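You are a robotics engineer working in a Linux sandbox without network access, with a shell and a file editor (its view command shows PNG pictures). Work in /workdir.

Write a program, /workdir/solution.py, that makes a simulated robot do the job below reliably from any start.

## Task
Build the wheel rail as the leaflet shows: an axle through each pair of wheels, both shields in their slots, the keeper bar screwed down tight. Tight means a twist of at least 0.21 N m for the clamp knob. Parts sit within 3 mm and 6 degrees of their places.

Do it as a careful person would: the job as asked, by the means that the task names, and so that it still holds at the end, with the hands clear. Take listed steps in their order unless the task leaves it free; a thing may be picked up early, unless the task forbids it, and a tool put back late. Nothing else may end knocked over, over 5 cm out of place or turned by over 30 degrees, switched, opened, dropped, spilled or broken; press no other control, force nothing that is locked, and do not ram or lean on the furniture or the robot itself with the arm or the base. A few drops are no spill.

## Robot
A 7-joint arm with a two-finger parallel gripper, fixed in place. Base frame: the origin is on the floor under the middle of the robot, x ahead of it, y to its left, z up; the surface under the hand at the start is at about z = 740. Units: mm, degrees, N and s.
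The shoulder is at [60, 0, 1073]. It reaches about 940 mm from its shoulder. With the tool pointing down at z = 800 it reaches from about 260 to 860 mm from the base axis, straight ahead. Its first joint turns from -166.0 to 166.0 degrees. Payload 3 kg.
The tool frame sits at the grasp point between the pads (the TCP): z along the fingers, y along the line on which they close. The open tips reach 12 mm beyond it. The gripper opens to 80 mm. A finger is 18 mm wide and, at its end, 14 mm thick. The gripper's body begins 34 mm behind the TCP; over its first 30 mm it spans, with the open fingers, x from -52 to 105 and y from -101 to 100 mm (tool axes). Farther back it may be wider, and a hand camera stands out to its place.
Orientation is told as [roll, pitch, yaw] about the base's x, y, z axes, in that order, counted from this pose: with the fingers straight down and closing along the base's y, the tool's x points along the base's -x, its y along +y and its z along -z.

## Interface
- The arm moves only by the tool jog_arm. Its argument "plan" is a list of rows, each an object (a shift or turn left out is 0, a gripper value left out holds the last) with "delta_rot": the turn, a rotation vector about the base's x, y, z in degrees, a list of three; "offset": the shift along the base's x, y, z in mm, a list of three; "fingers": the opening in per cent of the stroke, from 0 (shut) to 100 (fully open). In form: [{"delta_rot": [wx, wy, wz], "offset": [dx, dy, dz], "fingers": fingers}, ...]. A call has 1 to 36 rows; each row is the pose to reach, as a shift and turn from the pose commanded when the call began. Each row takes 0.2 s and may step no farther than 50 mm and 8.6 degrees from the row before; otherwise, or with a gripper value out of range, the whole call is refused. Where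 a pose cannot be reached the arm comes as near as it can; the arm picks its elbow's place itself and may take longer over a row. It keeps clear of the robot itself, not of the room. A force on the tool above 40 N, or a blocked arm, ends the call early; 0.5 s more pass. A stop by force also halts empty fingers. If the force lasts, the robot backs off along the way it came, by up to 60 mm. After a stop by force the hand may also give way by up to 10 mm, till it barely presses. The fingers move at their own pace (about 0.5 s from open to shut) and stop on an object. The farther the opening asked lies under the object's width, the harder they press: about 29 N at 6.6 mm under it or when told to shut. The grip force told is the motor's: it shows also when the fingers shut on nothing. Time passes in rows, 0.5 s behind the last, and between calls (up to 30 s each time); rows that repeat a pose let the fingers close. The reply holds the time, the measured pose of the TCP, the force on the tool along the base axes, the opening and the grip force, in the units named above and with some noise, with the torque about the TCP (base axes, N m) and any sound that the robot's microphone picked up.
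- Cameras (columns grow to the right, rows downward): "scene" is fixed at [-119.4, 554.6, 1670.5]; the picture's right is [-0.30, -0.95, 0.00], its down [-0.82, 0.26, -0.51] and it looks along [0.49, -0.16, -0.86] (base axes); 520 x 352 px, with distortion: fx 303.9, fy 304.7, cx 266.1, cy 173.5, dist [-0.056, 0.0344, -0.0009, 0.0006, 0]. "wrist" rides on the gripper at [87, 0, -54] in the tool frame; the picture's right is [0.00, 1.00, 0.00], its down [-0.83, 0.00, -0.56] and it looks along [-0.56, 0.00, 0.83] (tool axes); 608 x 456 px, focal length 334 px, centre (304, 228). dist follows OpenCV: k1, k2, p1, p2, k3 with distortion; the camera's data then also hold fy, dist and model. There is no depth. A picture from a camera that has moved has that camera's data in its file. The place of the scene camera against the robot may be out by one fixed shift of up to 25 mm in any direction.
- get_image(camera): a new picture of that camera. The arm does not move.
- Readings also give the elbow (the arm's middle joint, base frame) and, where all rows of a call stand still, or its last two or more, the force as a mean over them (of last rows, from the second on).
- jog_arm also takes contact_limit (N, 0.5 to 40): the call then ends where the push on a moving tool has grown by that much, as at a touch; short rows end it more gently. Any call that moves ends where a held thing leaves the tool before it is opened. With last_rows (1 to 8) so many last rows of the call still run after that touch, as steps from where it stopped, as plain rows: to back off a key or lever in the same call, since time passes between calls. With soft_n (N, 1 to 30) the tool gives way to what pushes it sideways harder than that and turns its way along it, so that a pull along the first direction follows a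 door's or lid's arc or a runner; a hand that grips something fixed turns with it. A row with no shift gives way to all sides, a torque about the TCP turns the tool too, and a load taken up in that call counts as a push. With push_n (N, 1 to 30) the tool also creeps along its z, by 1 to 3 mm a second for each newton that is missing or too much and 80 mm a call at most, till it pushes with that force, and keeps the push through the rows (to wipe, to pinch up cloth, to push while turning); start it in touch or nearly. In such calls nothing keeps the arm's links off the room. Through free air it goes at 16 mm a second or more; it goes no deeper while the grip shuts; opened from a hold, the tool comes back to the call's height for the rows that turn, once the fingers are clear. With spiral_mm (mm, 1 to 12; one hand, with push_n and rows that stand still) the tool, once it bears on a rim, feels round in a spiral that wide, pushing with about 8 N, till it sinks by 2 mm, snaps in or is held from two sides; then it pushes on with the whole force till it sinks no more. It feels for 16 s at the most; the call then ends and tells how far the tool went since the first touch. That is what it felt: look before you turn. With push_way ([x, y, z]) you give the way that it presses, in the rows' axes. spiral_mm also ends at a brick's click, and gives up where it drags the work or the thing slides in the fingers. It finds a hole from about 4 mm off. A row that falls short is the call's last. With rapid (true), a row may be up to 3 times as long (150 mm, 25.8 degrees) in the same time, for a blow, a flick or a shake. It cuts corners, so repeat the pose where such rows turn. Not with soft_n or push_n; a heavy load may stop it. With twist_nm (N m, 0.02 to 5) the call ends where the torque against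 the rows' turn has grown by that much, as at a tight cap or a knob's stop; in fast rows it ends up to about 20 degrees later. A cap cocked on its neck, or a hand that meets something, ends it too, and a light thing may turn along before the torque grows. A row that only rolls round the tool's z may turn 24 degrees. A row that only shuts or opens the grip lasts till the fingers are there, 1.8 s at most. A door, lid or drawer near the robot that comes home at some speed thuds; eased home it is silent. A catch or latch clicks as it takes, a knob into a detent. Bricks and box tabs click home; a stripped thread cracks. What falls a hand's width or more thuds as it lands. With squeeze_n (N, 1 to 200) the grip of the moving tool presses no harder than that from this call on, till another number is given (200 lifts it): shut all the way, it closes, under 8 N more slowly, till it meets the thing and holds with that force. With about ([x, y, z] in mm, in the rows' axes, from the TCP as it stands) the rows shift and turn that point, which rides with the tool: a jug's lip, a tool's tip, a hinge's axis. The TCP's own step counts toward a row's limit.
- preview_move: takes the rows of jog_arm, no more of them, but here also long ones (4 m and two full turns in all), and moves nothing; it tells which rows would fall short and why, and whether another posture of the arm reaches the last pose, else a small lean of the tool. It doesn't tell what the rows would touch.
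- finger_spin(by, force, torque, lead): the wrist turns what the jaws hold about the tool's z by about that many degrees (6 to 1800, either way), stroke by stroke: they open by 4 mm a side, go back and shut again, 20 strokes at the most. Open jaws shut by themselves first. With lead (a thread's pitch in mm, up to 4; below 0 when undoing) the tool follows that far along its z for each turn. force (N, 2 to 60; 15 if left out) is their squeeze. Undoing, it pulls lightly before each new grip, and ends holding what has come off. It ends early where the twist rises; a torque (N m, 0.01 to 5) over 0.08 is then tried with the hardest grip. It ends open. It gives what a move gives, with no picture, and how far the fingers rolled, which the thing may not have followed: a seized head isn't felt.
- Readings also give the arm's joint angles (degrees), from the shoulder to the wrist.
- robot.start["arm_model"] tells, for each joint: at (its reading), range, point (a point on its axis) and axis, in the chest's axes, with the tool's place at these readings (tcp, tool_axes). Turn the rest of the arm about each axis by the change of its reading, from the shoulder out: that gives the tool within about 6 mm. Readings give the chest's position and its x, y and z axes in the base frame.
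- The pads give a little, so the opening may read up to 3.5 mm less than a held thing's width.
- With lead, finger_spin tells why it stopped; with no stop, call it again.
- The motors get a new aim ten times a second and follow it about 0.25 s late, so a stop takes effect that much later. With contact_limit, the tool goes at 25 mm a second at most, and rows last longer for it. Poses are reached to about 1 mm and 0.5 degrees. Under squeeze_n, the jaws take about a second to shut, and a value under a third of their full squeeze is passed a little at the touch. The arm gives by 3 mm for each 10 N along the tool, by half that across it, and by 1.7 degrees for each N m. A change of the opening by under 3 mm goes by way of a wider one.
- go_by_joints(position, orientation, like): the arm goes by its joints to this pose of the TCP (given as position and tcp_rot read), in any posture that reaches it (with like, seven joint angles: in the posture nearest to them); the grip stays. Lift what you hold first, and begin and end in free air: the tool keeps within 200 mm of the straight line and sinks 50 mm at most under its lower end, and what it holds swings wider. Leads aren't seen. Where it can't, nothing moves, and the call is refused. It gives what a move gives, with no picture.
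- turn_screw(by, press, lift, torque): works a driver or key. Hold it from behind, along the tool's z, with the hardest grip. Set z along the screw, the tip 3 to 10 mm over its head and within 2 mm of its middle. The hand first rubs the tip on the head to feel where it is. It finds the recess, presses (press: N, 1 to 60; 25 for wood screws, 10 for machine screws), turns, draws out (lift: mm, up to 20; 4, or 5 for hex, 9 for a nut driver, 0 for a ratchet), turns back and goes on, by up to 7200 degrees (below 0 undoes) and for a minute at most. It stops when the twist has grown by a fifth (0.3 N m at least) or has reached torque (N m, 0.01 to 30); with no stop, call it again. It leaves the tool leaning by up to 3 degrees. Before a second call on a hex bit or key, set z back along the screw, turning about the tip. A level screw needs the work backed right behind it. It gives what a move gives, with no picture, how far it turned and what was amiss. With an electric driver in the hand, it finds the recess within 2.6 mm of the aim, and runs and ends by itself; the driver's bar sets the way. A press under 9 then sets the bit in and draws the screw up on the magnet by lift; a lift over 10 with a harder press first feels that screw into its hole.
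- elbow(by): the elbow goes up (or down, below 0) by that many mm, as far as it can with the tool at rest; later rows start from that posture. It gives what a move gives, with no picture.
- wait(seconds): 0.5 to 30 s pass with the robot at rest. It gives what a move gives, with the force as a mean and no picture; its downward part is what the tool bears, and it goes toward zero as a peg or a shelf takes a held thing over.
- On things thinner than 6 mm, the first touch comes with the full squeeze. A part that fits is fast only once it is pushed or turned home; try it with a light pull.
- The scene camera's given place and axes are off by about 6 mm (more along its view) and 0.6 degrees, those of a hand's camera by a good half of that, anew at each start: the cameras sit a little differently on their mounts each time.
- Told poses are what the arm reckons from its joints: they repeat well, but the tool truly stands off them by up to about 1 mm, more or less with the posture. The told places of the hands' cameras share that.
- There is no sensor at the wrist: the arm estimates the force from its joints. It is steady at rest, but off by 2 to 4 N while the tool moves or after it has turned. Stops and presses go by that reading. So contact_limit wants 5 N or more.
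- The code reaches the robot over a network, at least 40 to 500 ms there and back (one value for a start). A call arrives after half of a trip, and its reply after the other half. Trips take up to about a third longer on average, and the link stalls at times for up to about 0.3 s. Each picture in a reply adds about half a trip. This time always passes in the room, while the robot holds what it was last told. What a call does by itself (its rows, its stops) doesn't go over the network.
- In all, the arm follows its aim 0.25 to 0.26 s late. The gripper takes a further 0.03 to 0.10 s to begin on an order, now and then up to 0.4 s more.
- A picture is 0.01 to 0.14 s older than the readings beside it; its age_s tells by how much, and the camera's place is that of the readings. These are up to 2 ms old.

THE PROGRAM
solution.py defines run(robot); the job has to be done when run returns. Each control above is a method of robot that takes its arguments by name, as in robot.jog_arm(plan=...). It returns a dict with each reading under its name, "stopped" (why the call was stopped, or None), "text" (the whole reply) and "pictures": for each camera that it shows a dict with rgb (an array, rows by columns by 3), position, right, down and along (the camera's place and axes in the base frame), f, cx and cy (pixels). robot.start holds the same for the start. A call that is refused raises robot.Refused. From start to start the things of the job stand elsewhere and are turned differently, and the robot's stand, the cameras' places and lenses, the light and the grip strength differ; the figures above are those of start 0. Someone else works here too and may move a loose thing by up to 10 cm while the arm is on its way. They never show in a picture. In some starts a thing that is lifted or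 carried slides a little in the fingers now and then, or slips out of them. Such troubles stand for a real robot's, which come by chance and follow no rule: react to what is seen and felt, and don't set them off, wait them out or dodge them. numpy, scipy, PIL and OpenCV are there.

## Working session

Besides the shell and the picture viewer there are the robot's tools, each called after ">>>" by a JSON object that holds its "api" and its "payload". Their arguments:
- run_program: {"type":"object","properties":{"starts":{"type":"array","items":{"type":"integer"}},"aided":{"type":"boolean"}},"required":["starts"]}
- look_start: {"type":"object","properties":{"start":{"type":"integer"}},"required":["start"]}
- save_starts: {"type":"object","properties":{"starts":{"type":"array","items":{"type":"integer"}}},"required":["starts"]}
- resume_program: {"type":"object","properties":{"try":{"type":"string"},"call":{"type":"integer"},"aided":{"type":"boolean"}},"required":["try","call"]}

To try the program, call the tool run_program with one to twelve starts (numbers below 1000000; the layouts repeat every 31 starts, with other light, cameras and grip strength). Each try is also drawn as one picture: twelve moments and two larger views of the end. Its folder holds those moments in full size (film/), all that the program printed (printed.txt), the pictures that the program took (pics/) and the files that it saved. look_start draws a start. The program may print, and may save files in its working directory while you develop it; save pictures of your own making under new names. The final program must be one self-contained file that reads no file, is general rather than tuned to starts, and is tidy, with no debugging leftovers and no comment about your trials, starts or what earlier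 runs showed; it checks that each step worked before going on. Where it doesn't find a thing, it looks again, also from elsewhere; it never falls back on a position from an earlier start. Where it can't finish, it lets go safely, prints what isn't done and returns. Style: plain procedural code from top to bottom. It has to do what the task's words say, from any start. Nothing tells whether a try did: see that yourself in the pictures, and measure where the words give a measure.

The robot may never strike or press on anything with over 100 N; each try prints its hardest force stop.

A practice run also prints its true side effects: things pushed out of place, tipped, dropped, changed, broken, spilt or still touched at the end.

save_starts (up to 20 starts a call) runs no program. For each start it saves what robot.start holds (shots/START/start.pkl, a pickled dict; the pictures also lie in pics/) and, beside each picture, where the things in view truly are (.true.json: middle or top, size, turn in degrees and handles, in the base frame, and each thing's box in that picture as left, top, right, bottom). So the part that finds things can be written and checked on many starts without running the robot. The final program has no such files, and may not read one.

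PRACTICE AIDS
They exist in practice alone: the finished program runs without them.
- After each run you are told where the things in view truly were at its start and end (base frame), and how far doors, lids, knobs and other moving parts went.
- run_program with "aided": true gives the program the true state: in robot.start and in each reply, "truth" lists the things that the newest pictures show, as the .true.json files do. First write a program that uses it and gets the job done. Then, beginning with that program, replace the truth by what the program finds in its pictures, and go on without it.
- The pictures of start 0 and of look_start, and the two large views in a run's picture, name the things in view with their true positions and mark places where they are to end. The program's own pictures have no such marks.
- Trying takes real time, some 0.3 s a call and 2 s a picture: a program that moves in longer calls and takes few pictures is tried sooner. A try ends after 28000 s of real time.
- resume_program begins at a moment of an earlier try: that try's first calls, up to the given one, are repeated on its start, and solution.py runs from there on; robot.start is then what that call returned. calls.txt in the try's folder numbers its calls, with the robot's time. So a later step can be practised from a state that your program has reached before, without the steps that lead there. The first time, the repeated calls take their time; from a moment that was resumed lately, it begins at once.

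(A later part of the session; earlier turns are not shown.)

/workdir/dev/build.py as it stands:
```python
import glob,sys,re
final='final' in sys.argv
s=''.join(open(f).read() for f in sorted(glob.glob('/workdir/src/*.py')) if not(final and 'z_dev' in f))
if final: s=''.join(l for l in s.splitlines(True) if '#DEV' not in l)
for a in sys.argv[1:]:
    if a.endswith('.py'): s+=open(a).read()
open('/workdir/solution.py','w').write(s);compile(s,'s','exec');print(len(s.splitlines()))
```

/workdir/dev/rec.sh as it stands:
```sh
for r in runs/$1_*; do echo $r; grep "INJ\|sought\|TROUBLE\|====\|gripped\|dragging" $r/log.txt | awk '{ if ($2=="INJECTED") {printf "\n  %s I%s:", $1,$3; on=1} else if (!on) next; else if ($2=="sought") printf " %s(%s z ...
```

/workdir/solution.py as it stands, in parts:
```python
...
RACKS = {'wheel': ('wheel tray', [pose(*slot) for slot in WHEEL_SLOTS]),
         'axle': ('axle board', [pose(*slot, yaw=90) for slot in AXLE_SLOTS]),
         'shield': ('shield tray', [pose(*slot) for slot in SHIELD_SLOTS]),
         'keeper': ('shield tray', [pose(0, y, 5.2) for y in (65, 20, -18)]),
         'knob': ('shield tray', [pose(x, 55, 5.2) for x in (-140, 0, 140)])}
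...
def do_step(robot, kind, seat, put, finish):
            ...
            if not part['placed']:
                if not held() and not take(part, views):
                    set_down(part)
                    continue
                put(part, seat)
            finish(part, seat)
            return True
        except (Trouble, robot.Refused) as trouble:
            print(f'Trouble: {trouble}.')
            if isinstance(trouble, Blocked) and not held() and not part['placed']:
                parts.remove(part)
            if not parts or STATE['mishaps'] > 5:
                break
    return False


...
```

```bash
cd /workdir; cp /tmp/final046.py solution.py; sh dev/rec.sh 053
```

```text
runs/053_start1

  68 I2: wheel(T z783.5 r-0.42 p0.00) DONE
  103 I2: wheel(T z783.7 r-0.39 p0.00) DONE
  134 I7: wheel(T z781.6 r20.6 p0.00) g19.70T !wheel-has-slipped-out wheel(T z805.7 r-42.3 p0.00) g54.70F wheel(T z750.6 r-85.8 p-0.00) g55.10F g19.70T DONE
  304 I0: wheel(T z797.6 r-89.1 p-0.00) g54.70F wheel(T z750.7 r-83.9 p0.00) g55.40F g19.70T DONE
  439 I0: wheel(T z783.7 r-0.64 p0.00) DONE
  477 I2: wheel(T z783.3 r-0.22 p0.00) DONE
  516 I0: wheel(T z783.6 r-0.36 p0.00) DONE

runs/053_start10

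  65 I2: wheel(T z783.3 r-0.90 p0.00) DONE
  99 I1: wheel(T z783.2 r-0.27 p0.00) DONE
  134 I1: wheel(T z783.2 r-0.15 p0.00) DONE
  169 I0: wheel(T z782.7 r-0.56 p0.00) DONE
  206 I2: wheel(T z783.1 r-0.29 p0.00) DONE
  244 I0: wheel(T z782.8 r-0.16 p0.00) DONE
  276 I14: wheel(T z813.8 r54.9 p0.00) g54.90F g19.80T DONE

runs/053_start11

  66 I0: wheel(T z783.7 r-0.47 p0.00) DONE
  102 I1: wheel(T z783.4 r-0.22 p0.00) DONE
  136 I2: wheel(T z784.3 r0.09 p0.00) DONE
  173 I2: wheel(T z783.8 r0.42 p0.00) DONE
  211 I2: wheel(T z783.9 r-0.92 p-0.00) DONE
  245 I12: wheel(T z783.9 r-0.27 p0.00) DONE
  284 I0: wheel(T z783.3 r-0.11 p0.00) DONE

runs/053_start13

  77 I0: wheel(T z782.7 r0.33 p0.00) DONE
  117 I0: wheel(T z782.3 r-1.31 p0.00) DONE
  156 I2: wheel(T z782.9 r-1.00 p0.00) DONE
  195 I13: wheel(T z782.8 r-1.43 p-0.00) DONE
  242 I2: wheel(T z783.0 r-1.42 p0.00) DONE
  280 I10: wheel(T z767.1 r0.12 p0.00) g54.70F g19.70T !wheel-has-slipped-out wheel(F z778.5 r-0.00 p0.00) g19.50T DONE
  531 I0: !move-fell-short-(left wheel(T z767.2 r0.02 p0.00) g19.70T DONE

runs/053_start17

  68 I0: wheel(T z783.9 r0.17 p0.00) DONE
  101 I7: wheel(T z805.1 r67.9 p0.00) g55.40F g19.70T DONE
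  182 I13: wheel(T z783.4 r0.31 p0.00) DONE
  222 I0: wheel(T z783.9 r-0.44 p0.00) DONE
  261 I2: wheel(T z784.1 r0.05 p0.00) DONE
  296 I10: wheel(T z749.5 r88.6 p0.00) g55.00F wheel(T z749.6 r88.5 p-0.00) g55.00F g19.50T DONE
  448 I0: wheel(T z783.9 r-0.72 p0.00) DONE

runs/053_start20

  68 I0: wheel(T z782.9 r-0.29 p-0.00) DONE
  103 I0: wheel(T z783.9 r0.37 p0.00) DONE
  137 I1: wheel(T z783.1 r0.06 p0.00) DONE
  174 I2: wheel(T z783.0 r-0.62 p0.00) DONE
  207 I14: wheel(T z783.2 r-1.02 p0.00) DONE
  249 I3: wheel(T z776.3 r0.04 p0.00) g19.80T DONE
  330 I5: wheel(T z754.8 r78.2 p0.00) g55.10F wheel(T z768.3 r0.07 p-0.00) g19.80T DONE

runs/053_start22

  73 I6: wheel(T z749.5 r-87.5 p0.00) g55.50F wheel(T z750.2 r90.0 p0.00) g54.70F wheel(T z768.1 r-0.19 p0.00) g19.80T DONE
  297 I10: wheel(T z784.1 r0.47 p0.00) DONE
  341 I14: wheel(T z783.5 r-0.16 p0.00) DONE
  386 I1: wheel(T z783.5 r-0.24 p0.00) DONE
  427 I9: wheel(T z751.2 r88.4 p0.00) g55.50F wheel(T z751.2 r86.4 p0.00) g55.10F g19.80T DONE
  597 I1: wheel(T z784.0 r-0.16 p0.00) DONE
  642 I0: wheel(T z783.2 r0.31 p0.00) DONE

runs/053_start3

  63 I11: wheel(T z782.7 r0.10 p0.00) DONE
  93 I8: wheel(T z747.9 r88.6 p-0.00) g55.60F wheel(T z750.2 r86.9 p0.00) g55.30F g19.90T DONE
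  243 I0: wheel(T z782.6 r-0.13 p0.00) DONE
  278 I2: wheel(T z782.5 r-1.16 p0.00) DONE
  315 I2: wheel(T z782.6 r-0.17 p-0.00) DONE
  353 I2: wheel(T z782.3 r0.03 p0.00) DONE
  390 I1: wheel(T z783.3 r-0.50 p0.00) DONE

runs/053_start4

  83 I2: wheel(T z782.9 r-1.18 p0.00) DONE
  129 I0: wheel(T z783.2 r-1.62 p0.00) DONE
  172 I1: wheel(T z783.1 r-0.70 p-0.00) DONE
  213 I7: wheel(T z767.9 r0.22 p0.00) g54.80F g19.60T DONE
  334 I2: wheel(T z783.5 r-0.83 p0.00) DONE
  381 I1: wheel(T z782.7 r-2.88 p0.00) DONE
  427 I9: wheel(T z755.3 r-74.7 p0.00) g55.20F wheel(T z749.9 r-86.1 p0.00) g55.00F g19.60T DONE

runs/053_start9

  68 I1: wheel(T z783.3 r0.06 p0.00) DONE
  106 I1: wheel(T z783.1 r0.05 p-0.00) DONE
  143 I1: wheel(T z783.5 r-0.24 p0.00) DONE
  179 I9: wheel(T z783.0 r0.09 p0.00) DONE
  220 I4: wheel(T z756.7 r86.4 p0.00) g55.10F !wheel-has-slipped-out wheel(T z748.3 r-89.4 p0.00) g55.10F g19.60T DONE
  373 I0: wheel(T z797.6 r-88.8 p0.00) g54.80F wheel(T z749.7 r88.9 p0.00) g55.10F g20.00T DONE
  512 I2: wheel(T z782.9 r-0.27 p0.00) DONE
```

```bash
cd /workdir; L=runs/047_start166/log.txt; (sed -n 249,282p $L; sed -n 385,418p $L; sed -n 453,505p $L) | grep -v "measure\|fits" | cut -c1-72 | awk '/gripped/{on=1} /DONE|released/{on=0} on' | head -80; echo; for r in runs/03[59]_* runs/041_*; do grep -h -B3 "TROUBLE.*slipped" $r/log.txt | grep "left the tool\|TROUBLE\| \. [0-9]" | tail -2 | cut -c1-70; done | head -40
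```

```text
227 gripped axle 7.10 [-0.47 0.13 0.37] [606.5 26.1 765.6 9.57 -0.00 0.0
227   pic 35
227 axle at [-1.13 -0.01 0.33 180.0 -0.02 180.0]
229     . 4  [605.1 266.9 785.5] [0.49 0.28 -0.15] [-0.15 -0.02 -0.11] [
233     . 17  [426.3 639.3 882.2] [-0.27 0.28 0.20] [0.01 -0.13 -0.03] [
233   pic 36
233 held axle 0.59 [-0.00 -0.05 -0.10] [-0.00 -0.06 -0.04]
235     . 4  [426.4 638.7 796.7] [-0.35 -0.39 -0.28] [0.06 -0.16 -0.06] 
236     . 4 {'contact_limit': 7} [427.0 639.0 783.9] [0.25 -0.09 -0.08] 
239     . 8 {'contact_limit': 12} [411.0 615.1 783.8] [0.27 0.04 -0.18] 
239 axle in 0 0 0.18
240     . 3  [411.2 615.1 783.8] [0.47 0.04 -0.18] [0.06 0.20 -0.06] [1.
242     . 3  [428.8 642.5 784.0] [-0.46 -0.24 0.25] [-0.06 0.28 -0.10] [
243     . 2  [428.9 642.4 784.1] [-0.22 -0.27 0.28] [0.04 0.14 -0.07] [-
245     . 9 {'contact_limit': 12} [410.9 615.0 784.2] [0.12 -0.03 0.46] 
245 axle in 0 0 0.04
247     . 3  [410.8 614.9 784.0] [0.02 -0.13 -0.20] [0.03 0.10 -0.05] [1
248     . 2  [426.1 637.8 783.5] [-0.23 -0.56 -0.25] [0.05 -0.27 0.40] [
249     . 2  [426.0 637.8 783.5] [-0.26 -0.39 -0.17] [0.03 -0.19 -0.22] 
251     . 6 {'contact_limit': 15} [413.5 619.4 785.4] [0.06 0.38 -0.34] 
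251 axle home 0.35
252     . 2  [416.3 622.9 785.7] [0.34 0.09 -0.05] [0.05 -0.27 -0.10] [-
368 gripped shield 3.50 [-0.10 0.27 -0.05] [465.6 56.0 787.6 78.0 0.00 -
369     . 4  [320.6 385.5 807.5] [0.09 -0.52 -0.16] [0.00 0.10 -0.13] [-
372     . 11  [490.1 562.0 882.2] [-0.33 -0.21 0.20] [-0.12 -0.16 0.13] 
372   pic 48
374     . 3  [493.5 566.3 836.7] [-0.01 0.40 0.00] [-0.12 -0.16 0.01] [-
377     . 14 {'contact_limit': 7} [493.9 566.7 822.5] [0.39 0.80 11.8] [
377 rim -0.20
378     . 2  [493.3 565.3 825.3] [-0.21 -0.60 -0.20] [-0.01 0.00 0.01] [
379     . 2  [490.1 561.2 825.9] [-0.64 -0.54 0.40] [-0.01 0.00 0.01] [1
379 entry [-0.23 0.81 -23.1 -0.01 0.00 -0.01]
386     . 31 {'contact_limit': 14} [490.8 561.5 818.3] [0.06 -0.24 -0.40
388     . 9 {'contact_limit': 7} [491.0 561.9 801.7] [0.26 0.16 -0.10] [
388 lowered 1.80 -1.10
390     . 3  [490.9 561.9 801.9] [0.16 0.16 0.10] [-0.01 0.00 0.01] [1.6
394     . 17  [472.1 537.5 939.8] [0.06 -0.64 -0.09] [-0.08 0.06 0.01] [
394   pic 49
445 gripped keeper 15.80 [0.20 0.54 0.25] [508.9 55.1 781.0 79.0 -0.22 0
446     . 4  [350.6 417.5 800.7] [-0.72 -0.00 -0.36] [-0.08 0.03 -0.15] 
449     . 9  [462.1 520.1 881.6] [-0.33 -0.26 -0.40] [0.22 -0.02 0.15] [
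449   pic 56
449 held keeper 0.96 [-0.00 0.14 -0.43] [0.00 0.37 -0.03]
451     . 4  [462.4 520.0 821.2] [-0.18 -0.21 0.05] [-0.18 0.28 0.17] [0
451 entry [-0.10 0.28 -10.3 -0.30 -0.13 -0.17]
458     . 31 {'contact_limit': 14} [463.0 520.8 814.1] [0.42 0.59 -0.25]
459     . 3 {'contact_limit': 7} [463.1 520.8 810.7] [0.52 0.59 0.85] [0
459 lowered 1.50 -0.15
461     . 3  [463.1 520.8 810.7] [0.52 0.59 0.00] [0.01 0.03 0.07] [-1.7
465     . 17  [471.8 538.5 940.1] [-0.27 0.10 0.21] [-0.27 -0.05 -0.21] 
465   pic 57
478 gripped knob 25.00 [0.27 0.36 0.46] [522.7 20.5 768.3 62.5 -0.03 -0.
479     . 4  [549.1 183.2 788.3] [-0.47 -0.14 -0.12] [0.02 0.01 0.15] [0
484     . 19  [314.2 619.0 882.0] [0.04 -0.14 0.00] [-0.12 -0.19 -0.36] 
484   pic 60
484 held knob 0.54 [-0.00 0.05 -1.76] [0.00 0.00 0.01]
486     . 4  [314.7 618.5 807.7] [0.04 -0.13 0.15] [-0.01 -0.00 -0.06] [
486 entry [0.04 0.13 -14.5 -0.01 0.00 0.06]
488     . 8 {'contact_limit': 7} [314.4 618.8 799.3] [-0.26 0.17 7.05] [
488 lowered 0 6.05
490     . 8  [314.8 619.3 799.1] [0.21 0.31 -0.20] [0.04 0.14 0.10] [3.2
490 first stroke 1
491     . 3  [314.8 619.2 799.0] [0.15 0.12 -0.24] [0.03 0.09 0.17] [2.6
492     . 2  [315.1 618.2 800.1] [0.18 -0.36 -0.37] [0.04 0.14 0.15] [1.

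209     . 15  [565.1 376.3 882.7] [232.7 -162.3 0.70] [-0.08 -0.16 8.2
209 TROUBLE the axle has slipped out of the fingers [565.1 376.3 882.7
567     . 10  [411.7 404.0 882.7] [-32.6 -25.2 0.70] [-0.35 0.54 -0.72
567 TROUBLE the shield has slipped out of the fingers [411.7 404.0 882
281     . 15  [598.7 366.4 882.5] [99.7 -195.6 0.50] [-0.16 0.42 -1.58
281 TROUBLE the axle has slipped out of the fingers [598.7 366.4 882.5
320     . 14  [686.3 191.0 881.4] [176.3 -195.5 -0.60] [-0.01 -0.12 5.
320 TROUBLE the axle has slipped out of the fingers [686.3 191.0 881.4
301     . 14  [174.6 577.1 880.9] [-239.5 168.8 -1.10] [0.09 -0.07 21.
301 TROUBLE the wheel has slipped out of the fingers [174.6 577.1 880.
459     . 13  [614.5 -39.6 882.6] [4.28 -115.8 0.60] [-0.10 0.20 -2.99
459 TROUBLE the axle has slipped out of the fingers [614.5 -39.6 882.6
466     . 9  [457.1 517.4 882.9] [-11.9 -13.9 0.90] [-0.44 0.07 -0.99]
466 TROUBLE the keeper has slipped out of the fingers [457.1 517.4 882
422     . 4  [273.7 347.3 808.6] [-0.10 0.08 0.63] [-0.15 0.06 0.22] [
422 TROUBLE the shield has slipped out of the fingers [273.7 347.3 808
679     . 13  [603.0 198.9 881.5] [164.9 -142.4 -0.50] [-0.29 -0.26 1.
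679 TROUBLE the axle has slipped out of the fingers [603.0 198.9 881.5
407     . 8  [470.6 477.8 882.6] [-2.20 -2.78 0.60] [-0.35 -0.11 -0.01
407 TROUBLE the keeper has slipped out of the fingers [470.6 477.8 882
```

```bash
cd /workdir; cat > /tmp/x.py <<'E'
SEED=7; WHICH=range(17); DROP=range(8,17); WHEN={k:(1.1,2.1) for k in RACKS}
E
python dev/build.py /tmp/x.py dev/inject2.py; sed -i "s/^            print(f'Trouble: {trouble}.')/            pass/" solution.py
```

```text
1971
```

>>> {"api": "run_program", "payload": {"starts": [2,5,6,7,12,14,18,21,25,28]}}

```text
start 2: the program ran to its end; ended at 1260 s after 642 calls; force stops 0; side effects: none; picture: runs/054_start2/film.png
truly, at the start (base frame, mm): wheel rail frame middle [524.0, 416.0, 764.0], turned 140.0 degrees; rail wheel middle [120.0, 554.0, 779.0], turned -45.0 degrees; rail wheel middle [182.0, 492.0, 779.0], turned -45.0 degrees; rail wheel middle [164.0, 598.0, 779.0], turned -45.0 degrees; rail wheel middle [226.0, 536.0, 779.0], turned -45.0 degrees; rail wheel middle [207.0, 642.0, 779.0], turned -45.0 degrees; rail wheel middle [270.0, 580.0, 779.0], turned -45.0 degrees; rail wheel middle [251.0, 686.0, 779.0], turned -45.0 degrees; rail wheel middle [313.0, 624.0, 779.0], turned -45.0 degrees; steel axle middle [762.0, 260.0, 766.0], turned -58.0 degrees; steel axle middle [785.0, 223.0, 766.0], turned -58.0 degrees; steel axle middle [809.0, 186.0, 766.0], turned -58.0 degrees; steel axle middle [832.0, 148.0, 766.0], turned -58.0 degrees; side shield middle [329.0, 270.0, 768.0], turned -42.0 degrees; side shield middle [357.0, 301.0, 768.0], turned -42.0 degrees; keeper bar middle [386.0, 334.0, 764.0], turned -42.0 degrees
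truly, at the end (base frame, mm): wheel rail frame middle [524.0, 416.0, 764.0], turned 140.0 degrees; rail wheel middle [438.0, 462.0, 783.0], turned -40.0 degrees; rail wheel middle [488.0, 422.0, 783.0], turned -40.0 degrees; rail wheel middle [537.0, 381.0, 783.0], turned -40.0 degrees; rail wheel middle [562.0, 411.0, 783.0], turned -40.0 degrees; rail wheel middle [586.0, 340.0, 783.0], turned -39.0 degrees; rail wheel middle [611.0, 370.0, 783.0], turned -39.0 degrees; steel axle middle [599.0, 355.0, 784.0], turned 141.0 degrees; steel axle middle [451.0, 477.0, 784.0], turned -40.0 degrees; steel axle middle [500.0, 436.0, 784.0], turned 140.0 degrees; steel axle middle [549.0, 395.0, 784.0], turned -40.0 degrees; side shield middle [556.0, 455.0, 775.0], turned -39.0 degrees; side shield middle [519.0, 421.0, 813.0], turned -49.0 degrees; keeper bar middle [386.0, 334.0, 764.0], turned -42.0 degrees; clamp knob middle [553.0, 78.0, 751.0], turned 7.0 degrees; clamp knob middle [475.0, 73.0, 751.0], turned -101.0 degrees
FAILED 13

start 5: the program ran to its end; ended at 1281 s after 591 calls; force stops 0; side effects: none; picture: runs/054_start5/film.png
truly, at the start (base frame, mm): wheel rail frame middle [551.0, 462.0, 764.0], turned -50.0 degrees; rail wheel middle [90.0, 555.0, 779.0], turned -42.0 degrees; rail wheel middle [155.0, 496.0, 779.0], turned -42.0 degrees; rail wheel middle [131.0, 601.0, 779.0], turned -42.0 degrees; rail wheel middle [197.0, 542.0, 779.0], turned -42.0 degrees; rail wheel middle [173.0, 647.0, 779.0], turned -42.0 degrees; rail wheel middle [238.0, 588.0, 779.0], turned -42.0 degrees; rail wheel middle [214.0, 693.0, 779.0], turned -42.0 degrees; rail wheel middle [280.0, 634.0, 779.0], turned -42.0 degrees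; steel axle middle [649.0, 203.0, 766.0], turned -44.0 degrees; steel axle middle [681.0, 172.0, 766.0], turned -44.0 degrees; steel axle middle [713.0, 142.0, 766.0], turned -44.0 degrees; steel axle middle [745.0, 111.0, 766.0], turned -44.0 degrees; side shield middle [350.0, 286.0, 768.0], turned -46.0 degrees; side shield middle [380.0, 315.0, 768.0], turned -46.0 degrees; keeper bar middle [412.0, 346.0, 764.0], turned -46.0 degrees
truly, at the end (base frame, mm): wheel rail frame middle [551.0, 462.0, 764.0], turned -50.0 degrees; rail wheel middle [475.0, 523.0, 783.0], turned -50.0 degrees; rail wheel middle [504.0, 548.0, 783.0], turned -50.0 degrees; rail wheel middle [516.0, 474.0, 783.0], turned -50.0 degrees; rail wheel middle [545.0, 499.0, 783.0], turned -50.0 degrees; rail wheel middle [557.0, 425.0, 783.0], turned -50.0 degrees; rail wheel middle [587.0, 450.0, 783.0], turned -50.0 degrees; rail wheel middle [598.0, 377.0, 783.0], turned -50.0 degrees; rail wheel middle [628.0, 402.0, 783.0], turned -50.0 degrees; steel axle middle [613.0, 389.0, 784.0], turned -50.0 degrees; steel axle middle [489.0, 536.0, 784.0], turned -50.0 degrees; steel axle middle [531.0, 487.0, 784.0], turned 130.0 degrees; steel axle middle [572.0, 437.0, 784.0], turned -50.0 degrees; side shield middle [589.0, 495.0, 775.0], turned -50.0 degrees; side shield middle [623.0, 527.0, 742.0], turned -54.0 degrees; keeper bar middle [610.0, 264.0, 758.0], turned -10.0 degrees
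FAILED 13

start 6: the program ran to its end; ended at 908 s after 411 calls; force stops 0; side effects: none; picture: runs/054_start6/film.png
truly, at the start (base frame, mm): wheel rail frame middle [479.0, 464.0, 764.0], turned -45.0 degrees; rail wheel middle [84.0, 593.0, 779.0], turned -24.0 degrees; rail wheel middle [164.0, 558.0, 779.0], turned -24.0 degrees; rail wheel middle [109.0, 650.0, 779.0], turned -24.0 degrees; rail wheel middle [189.0, 614.0, 779.0], turned -24.0 degrees; rail wheel middle [134.0, 707.0, 779.0], turned -24.0 degrees; rail wheel middle [214.0, 671.0, 779.0], turned -24.0 degrees; rail wheel middle [159.0, 763.0, 779.0], turned -24.0 degrees; rail wheel middle [239.0, 728.0, 779.0], turned -24.0 degrees; steel axle middle [629.0, 196.0, 766.0], turned -40.0 degrees; steel axle middle [663.0, 168.0, 766.0], turned -40.0 degrees; steel axle middle [697.0, 140.0, 766.0], turned -40.0 degrees; steel axle middle [730.0, 112.0, 766.0], turned -40.0 degrees; side shield middle [285.0, 290.0, 768.0], turned -49.0 degrees; side shield middle [316.0, 317.0, 768.0], turned -49.0 degrees; keeper bar middle [357.0, 369.0, 762.0], turned -54.0 degrees
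truly, at the end (base frame, mm): wheel rail frame middle [479.0, 465.0, 764.0], turned -45.0 degrees; rail wheel middle [398.0, 519.0, 783.0], turned -45.0 degrees; rail wheel middle [426.0, 547.0, 783.0], turned -45.0 degrees; rail wheel middle [443.0, 474.0, 783.0], turned -45.0 degrees; rail wheel middle [471.0, 502.0, 783.0], turned -45.0 degrees; rail wheel middle [488.0, 428.0, 783.0], turned -45.0 degrees; rail wheel middle [516.0, 456.0, 783.0], turned -45.0 degrees; rail wheel middle [534.0, 381.0, 783.0], turned -45.0 degrees; rail wheel middle [561.0, 409.0, 783.0], turned -45.0 degrees; steel axle middle [317.0, 357.0, 749.0], turned -147.0 degrees; steel axle middle [412.0, 533.0, 784.0], turned -45.0 degrees; steel axle middle [457.0, 488.0, 784.0], turned -45.0 degrees; steel axle middle [502.0, 442.0, 784.0], turned 135.0 degrees; side shield middle [284.0, 290.0, 768.0], turned -49.0 degrees; side shield middle [316.0, 317.0, 768.0], turned -49.0 degrees; keeper bar middle [369.0, 364.0, 754.0], turned -58.0 degrees
FAILED 11

start 7: the program ran to its end; ended at 1132 s after 537 calls; force stops 0; side effects: none; picture: runs/054_start7/film.png
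truly, at the start (base frame, mm): wheel rail frame middle [396.0, 495.0, 764.0], turned -45.0 degrees; rail wheel middle [-13.0, 678.0, 779.0], turned -45.0 degrees; rail wheel middle [49.0, 617.0, 779.0], turned -45.0 degrees; rail wheel middle [31.0, 723.0, 779.0], turned -45.0 degrees; rail wheel middle [93.0, 661.0, 779.0], turned -45.0 degrees; rail wheel middle [74.0, 767.0, 779.0], turned -45.0 degrees; rail wheel middle [137.0, 705.0, 779.0], turned -45.0 degrees; rail wheel middle [118.0, 811.0, 779.0], turned -45.0 degrees; rail wheel middle [180.0, 749.0, 779.0], turned -45.0 degrees; steel axle middle [694.0, 325.0, 766.0], turned -71.0 degrees; steel axle middle [708.0, 283.0, 766.0], turned -71.0 degrees; steel axle middle [722.0, 242.0, 766.0], turned -71.0 degrees; steel axle middle [736.0, 200.0, 766.0], turned -71.0 degrees; side shield middle [217.0, 358.0, 768.0], turned -52.0 degrees; side shield middle [250.0, 384.0, 768.0], turned -52.0 degrees; keeper bar middle [284.0, 411.0, 764.0], turned -52.0 degrees
truly, at the end (base frame, mm): wheel rail frame middle [396.0, 495.0, 764.0], turned -45.0 degrees; rail wheel middle [387.0, 532.0, 783.0], turned -45.0 degrees; rail wheel middle [342.0, 577.0, 783.0], turned -45.0 degrees; rail wheel middle [433.0, 486.0, 783.0], turned -45.0 degrees; rail wheel middle [314.0, 549.0, 783.0], turned -45.0 degrees; rail wheel middle [479.0, 442.0, 783.0], turned -45.0 degrees; rail wheel middle [359.0, 504.0, 783.0], turned -45.0 degrees; rail wheel middle [450.0, 413.0, 783.0], turned -45.0 degrees; rail wheel middle [404.0, 458.0, 783.0], turned -45.0 degrees; steel axle middle [464.0, 427.0, 784.0], turned -45.0 degrees; steel axle middle [419.0, 472.0, 784.0], turned -45.0 degrees; steel axle middle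 [373.0, 518.0, 784.0], turned 135.0 degrees; steel axle middle [328.0, 564.0, 784.0], turned -45.0 degrees; side shield middle [360.0, 461.0, 775.0], turned -45.0 degrees; side shield middle [432.0, 531.0, 775.0], turned -45.0 degrees; keeper bar middle [396.0, 496.0, 787.0], turned -45.0 degrees

start 12: the program ran to its end; ended at 484 s after 287 calls; force stops 0; side effects: none; picture: runs/054_start12/film.png
truly, at the start (base frame, mm): wheel rail frame middle [544.0, 505.0, 764.0], turned -49.0 degrees; rail wheel middle [130.0, 591.0, 779.0], turned -21.0 degrees; rail wheel middle [212.0, 560.0, 779.0], turned -21.0 degrees; rail wheel middle [152.0, 649.0, 779.0], turned -21.0 degrees; rail wheel middle [234.0, 618.0, 779.0], turned -21.0 degrees; rail wheel middle [174.0, 707.0, 779.0], turned -21.0 degrees; rail wheel middle [256.0, 676.0, 779.0], turned -21.0 degrees; rail wheel middle [196.0, 765.0, 779.0], turned -21.0 degrees; rail wheel middle [279.0, 734.0, 779.0], turned -21.0 degrees; steel axle middle [698.0, 257.0, 766.0], turned -44.0 degrees; steel axle middle [730.0, 227.0, 766.0], turned -44.0 degrees; steel axle middle [762.0, 196.0, 766.0], turned -44.0 degrees; steel axle middle [793.0, 166.0, 766.0], turned -44.0 degrees; side shield middle [358.0, 287.0, 768.0], turned -45.0 degrees; side shield middle [387.0, 317.0, 768.0], turned -45.0 degrees; keeper bar middle [443.0, 430.0, 759.0], turned -47.0 degrees
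truly, at the end (base frame, mm): wheel rail frame middle [544.0, 506.0, 764.0], turned -49.0 degrees; rail wheel middle [466.0, 565.0, 783.0], turned -49.0 degrees; rail wheel middle [496.0, 591.0, 783.0], turned -49.0 degrees; rail wheel middle [507.0, 517.0, 783.0], turned -49.0 degrees; rail wheel middle [537.0, 543.0, 783.0], turned -49.0 degrees; rail wheel middle [550.0, 468.0, 783.0], turned -49.0 degrees; rail wheel middle [580.0, 494.0, 783.0], turned -49.0 degrees; rail wheel middle [593.0, 419.0, 783.0], turned -49.0 degrees; rail wheel middle [622.0, 444.0, 783.0], turned -49.0 degrees; steel axle middle [577.0, 623.0, 744.0], turned 46.0 degrees; steel axle middle [481.0, 578.0, 784.0], turned -49.0 degrees; steel axle middle [523.0, 530.0, 784.0], turned 131.0 degrees; steel axle middle [565.0, 481.0, 784.0], turned -49.0 degrees; side shield middle [358.0, 287.0, 768.0], turned -45.0 degrees; side shield middle [387.0, 317.0, 768.0], turned -45.0 degrees; keeper bar middle [443.0, 430.0, 759.0], turned -47.0 degrees
FAILED 11

start 14: the program ran to its end; ended at 630 s after 331 calls; force stops 0; side effects: none; picture: runs/054_start14/film.png
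truly, at the start (base frame, mm): wheel rail frame middle [503.0, 434.0, 764.0], turned 132.0 degrees; rail wheel middle [119.0, 582.0, 779.0], turned -52.0 degrees; rail wheel middle [173.0, 512.0, 779.0], turned -52.0 degrees; rail wheel middle [168.0, 620.0, 779.0], turned -52.0 degrees; rail wheel middle [222.0, 551.0, 779.0], turned -52.0 degrees; rail wheel middle [216.0, 658.0, 779.0], turned -52.0 degrees; rail wheel middle [271.0, 589.0, 779.0], turned -52.0 degrees; rail wheel middle [265.0, 697.0, 779.0], turned -52.0 degrees; rail wheel middle [319.0, 627.0, 779.0], turned -52.0 degrees; steel axle middle [706.0, 259.0, 766.0], turned -47.0 degrees; steel axle middle [736.0, 227.0, 766.0], turned -47.0 degrees; steel axle middle [766.0, 194.0, 766.0], turned -47.0 degrees; steel axle middle [796.0, 162.0, 766.0], turned -47.0 degrees; side shield middle [370.0, 277.0, 768.0], turned -47.0 degrees; side shield middle [401.0, 306.0, 768.0], turned -47.0 degrees; keeper bar middle [433.0, 336.0, 764.0], turned -47.0 degrees
truly, at the end (base frame, mm): wheel rail frame middle [503.0, 434.0, 764.0], turned 132.0 degrees; rail wheel middle [496.0, 471.0, 783.0], turned -48.0 degrees; rail wheel middle [453.0, 519.0, 783.0], turned -48.0 degrees; rail wheel middle [539.0, 423.0, 783.0], turned -48.0 degrees; rail wheel middle [424.0, 492.0, 783.0], turned -48.0 degrees; rail wheel middle [509.0, 397.0, 783.0], turned -48.0 degrees; rail wheel middle [467.0, 445.0, 783.0], turned -48.0 degrees; rail wheel middle [553.0, 349.0, 783.0], turned -48.0 degrees; rail wheel middle [583.0, 375.0, 783.0], turned -48.0 degrees; steel axle middle [439.0, 506.0, 784.0], turned 132.0 degrees; steel axle middle [482.0, 458.0, 784.0], turned -48.0 degrees; steel axle middle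 [525.0, 411.0, 784.0], turned 132.0 degrees; steel axle middle [724.0, 461.0, 744.0], turned 41.0 degrees; side shield middle [370.0, 277.0, 768.0], turned -47.0 degrees; side shield middle [401.0, 306.0, 768.0], turned -47.0 degrees; keeper bar middle [433.0, 336.0, 764.0], turned -47.0 degrees
FAILED 11

start 18: the program ran to its end; ended at 1862 s after 756 calls; force stops 0; side effects: none; picture: runs/054_start18/film.png
truly, at the start (base frame, mm): wheel rail frame middle [469.0, 531.0, 764.0], turned -31.0 degrees; rail wheel middle [28.0, 710.0, 779.0], turned -67.0 degrees; rail wheel middle [63.0, 629.0, 779.0], turned -67.0 degrees; rail wheel middle [85.0, 735.0, 779.0], turned -67.0 degrees; rail wheel middle [120.0, 654.0, 779.0], turned -67.0 degrees; rail wheel middle [142.0, 759.0, 779.0], turned -67.0 degrees; rail wheel middle [177.0, 678.0, 779.0], turned -67.0 degrees; rail wheel middle [199.0, 784.0, 779.0], turned -67.0 degrees; rail wheel middle [234.0, 703.0, 779.0], turned -67.0 degrees; steel axle middle [618.0, 309.0, 766.0], turned -45.0 degrees; steel axle middle [649.0, 277.0, 766.0], turned -45.0 degrees; steel axle middle [680.0, 246.0, 766.0], turned -45.0 degrees; steel axle middle [711.0, 215.0, 766.0], turned -45.0 degrees; side shield middle [307.0, 344.0, 768.0], turned -41.0 degrees; side shield middle [334.0, 375.0, 768.0], turned -41.0 degrees; keeper bar middle [363.0, 409.0, 764.0], turned -41.0 degrees
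truly, at the end (base frame, mm): wheel rail frame middle [469.0, 531.0, 764.0], turned -31.0 degrees; rail wheel middle [432.0, 531.0, 783.0], turned -31.0 degrees; rail wheel middle [397.0, 598.0, 783.0], turned -31.0 degrees; rail wheel middle [486.0, 497.0, 783.0], turned -31.0 degrees; rail wheel middle [377.0, 564.0, 783.0], turned -31.0 degrees; rail wheel middle [561.0, 498.0, 783.0], turned -31.0 degrees; rail wheel middle [452.0, 565.0, 783.0], turned -31.0 degrees; rail wheel middle [541.0, 466.0, 783.0], turned -31.0 degrees; rail wheel middle [507.0, 531.0, 783.0], turned -31.0 degrees; steel axle middle [387.0, 581.0, 784.0], turned -31.0 degrees; steel axle middle [551.0, 482.0, 784.0], turned 149.0 degrees; steel axle middle [441.0, 548.0, 784.0], turned -31.0 degrees; steel axle middle [497.0, 515.0, 784.0], turned -31.0 degrees; side shield middle [442.0, 488.0, 775.0], turned -31.0 degrees; side shield middle [496.0, 574.0, 775.0], turned -31.0 degrees; keeper bar middle [469.0, 532.0, 787.0], turned -31.0 degrees

start 21: the program ran to its end; ended at 792 s after 415 calls; force stops 0; side effects: none; picture: runs/054_start21/film.png
truly, at the start (base frame, mm): wheel rail frame middle [440.0, 518.0, 764.0], turned -51.0 degrees; rail wheel middle [27.0, 727.0, 779.0], turned -65.0 degrees; rail wheel middle [65.0, 648.0, 779.0], turned -65.0 degrees; rail wheel middle [83.0, 754.0, 779.0], turned -65.0 degrees; rail wheel middle [121.0, 674.0, 779.0], turned -65.0 degrees; rail wheel middle [139.0, 780.0, 779.0], turned -65.0 degrees; rail wheel middle [177.0, 701.0, 779.0], turned -65.0 degrees; rail wheel middle [195.0, 807.0, 779.0], turned -65.0 degrees; rail wheel middle [233.0, 728.0, 779.0], turned -65.0 degrees; steel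 axle middle [578.0, 236.0, 766.0], turned -49.0 degrees; steel axle middle [607.0, 202.0, 766.0], turned -49.0 degrees; steel axle middle [636.0, 169.0, 766.0], turned -49.0 degrees; steel axle middle [665.0, 136.0, 766.0], turned -49.0 degrees; side shield middle [243.0, 319.0, 768.0], turned -48.0 degrees; side shield middle [274.0, 347.0, 768.0], turned -48.0 degrees; keeper bar middle [359.0, 421.0, 759.0], turned -48.0 degrees
truly, at the end (base frame, mm): wheel rail frame middle [440.0, 518.0, 764.0], turned -51.0 degrees; rail wheel middle [406.0, 531.0, 783.0], turned -51.0 degrees; rail wheel middle [396.0, 605.0, 783.0], turned -51.0 degrees; rail wheel middle [446.0, 481.0, 783.0], turned -51.0 degrees; rail wheel middle [365.0, 581.0, 783.0], turned -51.0 degrees; rail wheel middle [516.0, 456.0, 783.0], turned -51.0 degrees; rail wheel middle [436.0, 555.0, 783.0], turned -51.0 degrees; rail wheel middle [486.0, 431.0, 783.0], turned -51.0 degrees; rail wheel middle [476.0, 505.0, 783.0], turned -51.0 degrees; steel axle middle [380.0, 593.0, 784.0], turned -51.0 degrees; steel axle middle [420.0, 543.0, 784.0], turned 129.0 degrees; steel axle middle [461.0, 493.0, 784.0], turned 129.0 degrees; steel axle middle [500.0, 443.0, 784.0], turned -51.0 degrees; side shield middle [480.0, 549.0, 775.0], turned -51.0 degrees; side shield middle [507.0, 571.0, 742.0], turned -51.0 degrees; keeper bar middle [345.0, 409.0, 750.0], turned -48.0 degrees
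FAILED 13

start 25: the program ran to its end; ended at 1112 s after 558 calls; force stops 0; side effects: none; picture: runs/054_start25/film.png
truly, at the start (base frame, mm): wheel rail frame middle [451.0, 517.0, 764.0], turned 125.0 degrees; rail wheel middle [58.0, 692.0, 779.0], turned -43.0 degrees; rail wheel middle [122.0, 632.0, 779.0], turned -43.0 degrees; rail wheel middle [101.0, 737.0, 779.0], turned -43.0 degrees; rail wheel middle [165.0, 677.0, 779.0], turned -43.0 degrees; rail wheel middle [143.0, 783.0, 779.0], turned -43.0 degrees; rail wheel middle [207.0, 722.0, 779.0], turned -43.0 degrees; rail wheel middle [186.0, 828.0, 779.0], turned -43.0 degrees; rail wheel middle [250.0, 767.0, 779.0], turned -43.0 degrees; steel axle middle [635.0, 275.0, 766.0], turned -18.0 degrees; steel axle middle [677.0, 262.0, 766.0], turned -18.0 degrees; steel axle middle [719.0, 248.0, 766.0], turned -18.0 degrees; steel axle middle [761.0, 234.0, 766.0], turned -18.0 degrees; side shield middle [287.0, 351.0, 768.0], turned -41.0 degrees; side shield middle [315.0, 383.0, 768.0], turned -41.0 degrees; keeper bar middle [344.0, 416.0, 764.0], turned -41.0 degrees
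truly, at the end (base frame, mm): wheel rail frame middle [451.0, 517.0, 764.0], turned 125.0 degrees; rail wheel middle [450.0, 555.0, 783.0], turned -55.0 degrees; rail wheel middle [414.0, 608.0, 783.0], turned -55.0 degrees; rail wheel middle [486.0, 502.0, 783.0], turned -55.0 degrees; rail wheel middle [381.0, 585.0, 783.0], turned -55.0 degrees; rail wheel middle [454.0, 480.0, 783.0], turned -55.0 degrees; rail wheel middle [417.0, 533.0, 783.0], turned -55.0 degrees; rail wheel middle [491.0, 426.0, 783.0], turned -55.0 degrees; rail wheel middle [523.0, 449.0, 783.0], turned -55.0 degrees; steel axle middle [396.0, 596.0, 784.0], turned -55.0 degrees; steel axle middle [433.0, 543.0, 784.0], turned -55.0 degrees; steel axle middle [469.0, 491.0, 784.0], turned -55.0 degrees; steel axle middle [554.0, 471.0, 778.0], turned -46.0 degrees; side shield middle [287.0, 351.0, 768.0], turned -41.0 degrees; side shield middle [315.0, 383.0, 768.0], turned -41.0 degrees; keeper bar middle [344.0, 416.0, 764.0], turned -41.0 degrees
FAILED 11

start 28: the program ran to its end; ended at 1165 s after 614 calls; force stops 0; side effects: none; picture: runs/054_start28/film.png
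truly, at the start (base frame, mm): wheel rail frame middle [353.0, 443.0, 764.0], turned -53.0 degrees; rail wheel middle [47.0, 648.0, 779.0], turned -43.0 degrees; rail wheel middle [112.0, 589.0, 779.0], turned -43.0 degrees; rail wheel middle [89.0, 694.0, 779.0], turned -43.0 degrees; rail wheel middle [154.0, 634.0, 779.0], turned -43.0 degrees; rail wheel middle [131.0, 740.0, 779.0], turned -43.0 degrees; rail wheel middle [196.0, 680.0, 779.0], turned -43.0 degrees; rail wheel middle [173.0, 785.0, 779.0], turned -43.0 degrees; rail wheel middle [238.0, 725.0, 779.0], turned -43.0 degrees; steel axle middle [578.0, 222.0, 766.0], turned -54.0 degrees; steel axle middle [604.0, 187.0, 766.0], turned -54.0 degrees; steel axle middle [630.0, 151.0, 766.0], turned -54.0 degrees; steel axle middle [656.0, 116.0, 766.0], turned -54.0 degrees; side shield middle [224.0, 268.0, 768.0], turned -44.0 degrees; side shield middle [253.0, 298.0, 768.0], turned -44.0 degrees; keeper bar middle [284.0, 330.0, 764.0], turned -44.0 degrees
truly, at the end (base frame, mm): wheel rail frame middle [354.0, 444.0, 764.0], turned -52.0 degrees; rail wheel middle [350.0, 481.0, 783.0], turned -52.0 degrees; rail wheel middle [312.0, 531.0, 783.0], turned -52.0 degrees; rail wheel middle [389.0, 430.0, 783.0], turned -52.0 degrees; rail wheel middle [280.0, 507.0, 783.0], turned -52.0 degrees; rail wheel middle [358.0, 406.0, 783.0], turned -52.0 degrees; rail wheel middle [320.0, 457.0, 783.0], turned -52.0 degrees; rail wheel middle [398.0, 356.0, 783.0], turned -52.0 degrees; rail wheel middle [429.0, 380.0, 783.0], turned -52.0 degrees; steel axle middle [334.0, 468.0, 784.0], turned -52.0 degrees; steel axle middle [373.0, 418.0, 784.0], turned -52.0 degrees; steel axle middle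 [414.0, 369.0, 784.0], turned -52.0 degrees; side shield middle [315.0, 412.0, 775.0], turned -52.0 degrees; side shield middle [394.0, 475.0, 775.0], turned -52.0 degrees; keeper bar middle [226.0, 270.0, 764.0], turned -44.0 degrees; clamp knob middle [542.0, 292.0, 751.0], turned 108.0 degrees
FAILED 14
```

```bash
cd /workdir; cp /tmp/final046.py solution.py; sh dev/rec.sh 054
```

```text
runs/054_start12

  211 I10: axle(T z744.1 r0.00 p0.43) !axle-is-hemmed-in g7.00T DONE
  290 I8: axle(T z754.6 r0.00 p0.01) g7.00F g7.00T DONE
  371 I15: axle(T z763.2 r0.00 p28.3) g7.00F g7.00T DONE

runs/054_start14

  212 I5: axle(T z755.6 r0.00 p15.0) g7.00F g7.00T DONE
  295 I6: axle(T z753.5 r0.00 p-13.2) g7.00F g7.00T DONE
  378 I10: axle(T z751.4 r0.00 p8.98) g6.80F g7.00T DONE
  462 I11: axle(T z743.3 r-0.00 p-1.19) DRAG axle(T z744.4 r0.00 p-0.01) DRAG axle(T z744.4 r0.00 p-0.01) !hand-cannot-get-at axle(T z743.4 r-0.00 p-0.04) !hand-cannot-get-at FAILED

runs/054_start18

  264 I7: axle(T z749.9 r0.00 p-8.89) g6.90F g7.20T DONE
  388 I10: axle(T z743.6 r0.00 p-0.01) DRAG axle(T z743.1 r-0.00 p0.16) !axle-is-hemmed-in g7.20T DONE
  548 I8: axle(T z752.3 r0.00 p11.7) g6.80F !axle-has-slipped-out axle(T z752.1 r0.00 p11.0) g6.80F g7.20T DONE
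  830 I11: axle(T z743.6 r0.00 p0.01) DRAG axle(T z741.2 r-0.00 p0.68) g6.90F g7.20T DONE
  1006 I4: shield(T z741.5 r90.0 p-0.01) DRAG shield(T z741.7 r-89.8 p0.01) g45.10F shield(T z768.3 r89.7 p-0.12) g3.00T DONE
  1210 I6: shield(T z748.9 r74.1 p0.44) DRAG shield(T z741.5 r89.6 p-0.01) g45.10F shield(T z768.5 r-90.0 p-0.06) g3.30T DONE
  1414 I3: keeper(T z740.7 r0.01 p-0.10) g15.90T !keeper-has-slipped-out keeper(T z740.7 r-0.16 p0.10) g15.90T DONE
  1534 I11: knob(T z766.4 r161.6 p-11.6) g25.10F knob(T z752.7 r90.1 p58.8) g24.40F !move-fell-short-(out g24.90T DONE
  1802 I3: knob(T z738.6 r0.65 p1.97) g25.10T DONE

runs/054_start2

  207 I3: axle(T z743.8 r0.00 p-0.01) !axle-is-hemmed-in g6.80T DONE
  279 I9: axle(T z756.2 r0.00 p-0.02) g6.50F g6.80T DONE
  394 I13: axle(T z750.5 r-0.00 p-10.9) g6.50F g6.80T DONE
  533 I4: axle(T z751.6 r0.00 p0.67) g6.80F g6.80T DONE
  649 I6: !shield-is-nowhere-to g3.20T DONE

runs/054_start21

  214 I14: axle(T z763.8 r-0.00 p-29.8) g7.00F g7.00T DONE
  336 I4: axle(T z743.7 r0.00 p0.00) g6.70F g7.00T DONE
  417 I6: axle(T z743.7 r-0.00 p-0.86) g6.70F g7.00T DONE
  499 I10: axle(T z752.6 r0.00 p10.1) g6.70F g7.00T DONE
  585 I9: shield(T z748.8 r-74.1 p0.04) DRAG !keeper-is-not-where shield(T z741.7 r-90.0 p0.01) !hand-cannot-get-at g3.40T DONE

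runs/054_start25

  212 I2: axle(F z765.3 r0.00 p0.00) g6.60T DONE
  273 I5: axle(T z741.1 r-0.00 p-1.15) g6.60F g6.90T DONE
  359 I8: axle(T z743.0 r0.00 p-0.00) g6.60F axle(T z744.8 r-0.00 p0.65) g6.60F g6.60T DONE
  565 I10: axle(T z751.9 r0.00 p7.15) g6.60F g6.90T !fingers-did-not-get !axle-is-nowhere-to !axle-is-nowhere-to FAILED

runs/054_start28

  240 I7: axle(T z744.6 r0.00 p-0.15) g6.80F g6.80T !axle-has-slid-in g6.80T !axle-has-slid-in g6.80T DONE
  413 I16: axle(T z752.6 r0.00 p5.61) g7.20F g7.20T DONE
  508 I10: axle(T z750.8 r0.00 p-8.07) g6.80F g6.80T DONE
  603 I12: axle(T z750.2 r0.00 p9.86) g6.80F g6.80T DONE
  732 I4: shield(T z781.8 r36.4 p9.03) g6.10F !fingers-did-not-get shield(T z780.7 r-2.98 p8.18) g3.20T !shield-does-not-meet !shield-is-not-where shield(T z767.9 r0.02 p-0.08) g3.20T DONE
  924 I8: shield(T z774.7 r0.60 p0.01) DONE
  988 I14: keeper(T z746.1 r-0.70 p-1.04) g15.80T !move-fell-short-(out !move-fell-short-(out !hand-has-no-room g15.80T !hand-has-no-room !hand-has-no-room g15.80T !hand-has-no-room !hand-has-no-room g15.80T !hand-has-no-room !hand-has-no-room g15.80T !hand-has-no-room !hand-has-no-room FAILED

runs/054_start5

  232 I7: axle(T z748.5 r-0.00 p0.02) g6.60F g0.00T !fingers-did-not-get !keeper-is-not-where !axle-is-nowhere-to g6.90T DONE
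  791 I15: axle(T z743.6 r0.00 p-0.01) g6.60F g6.90T DONE
  928 I2: axle(F z766.0 r-0.00 p0.00) g6.90T DONE
  1015 I3: axle(T z761.6 r0.00 p-21.5) g7.00F g6.80T DONE
  1144 I8: shield(T z775.3 r42.8 p7.48) DRAG shield(T z742.2 r-89.2 p0.11) !hand-cannot-get-at g3.10T DONE

runs/054_start6

  217 I8: axle(T z749.6 r0.00 p0.01) !axle-is-hemmed-in g7.10T DONE
  345 I16: axle(T z743.8 r-0.00 p0.17) g6.90F g7.10T DONE
  453 I12: axle(T z745.9 r0.00 p-2.17) !fingers-met-something-on axle(T z746.1 r0.00 p-0.28) g6.40F g6.90T DONE

runs/054_start7

  292 I11: axle(T z741.5 r-0.00 p0.41) !hand-cannot-get-at g6.90T DONE
  480 I6: axle(T z743.0 r0.00 p-0.00) g6.30F !axle-has-slipped-out axle(T z743.0 r0.00 p-0.00) g6.50F g6.90T DONE
  647 I3: axle(F z765.3 r0.00 p0.00) g6.90T DONE
  714 I6: axle(T z743.0 r0.00 p0.01) g6.30F g6.90T DONE
  810 I9: shield(T z787.1 r0.38 p-5.86) g3.10T DONE
  892 I9: shield(T z774.3 r-0.34 p0.03) DONE
  932 I6: keeper(T z790.1 r-26.7 p-0.32) g15.70T DONE
  1008 I5: knob(T z739.3 r0.13 p-2.18) g24.80T DONE
  1077 I4: knob(T z747.5 r-1.26 p-1.49) g24.80T DONE
```

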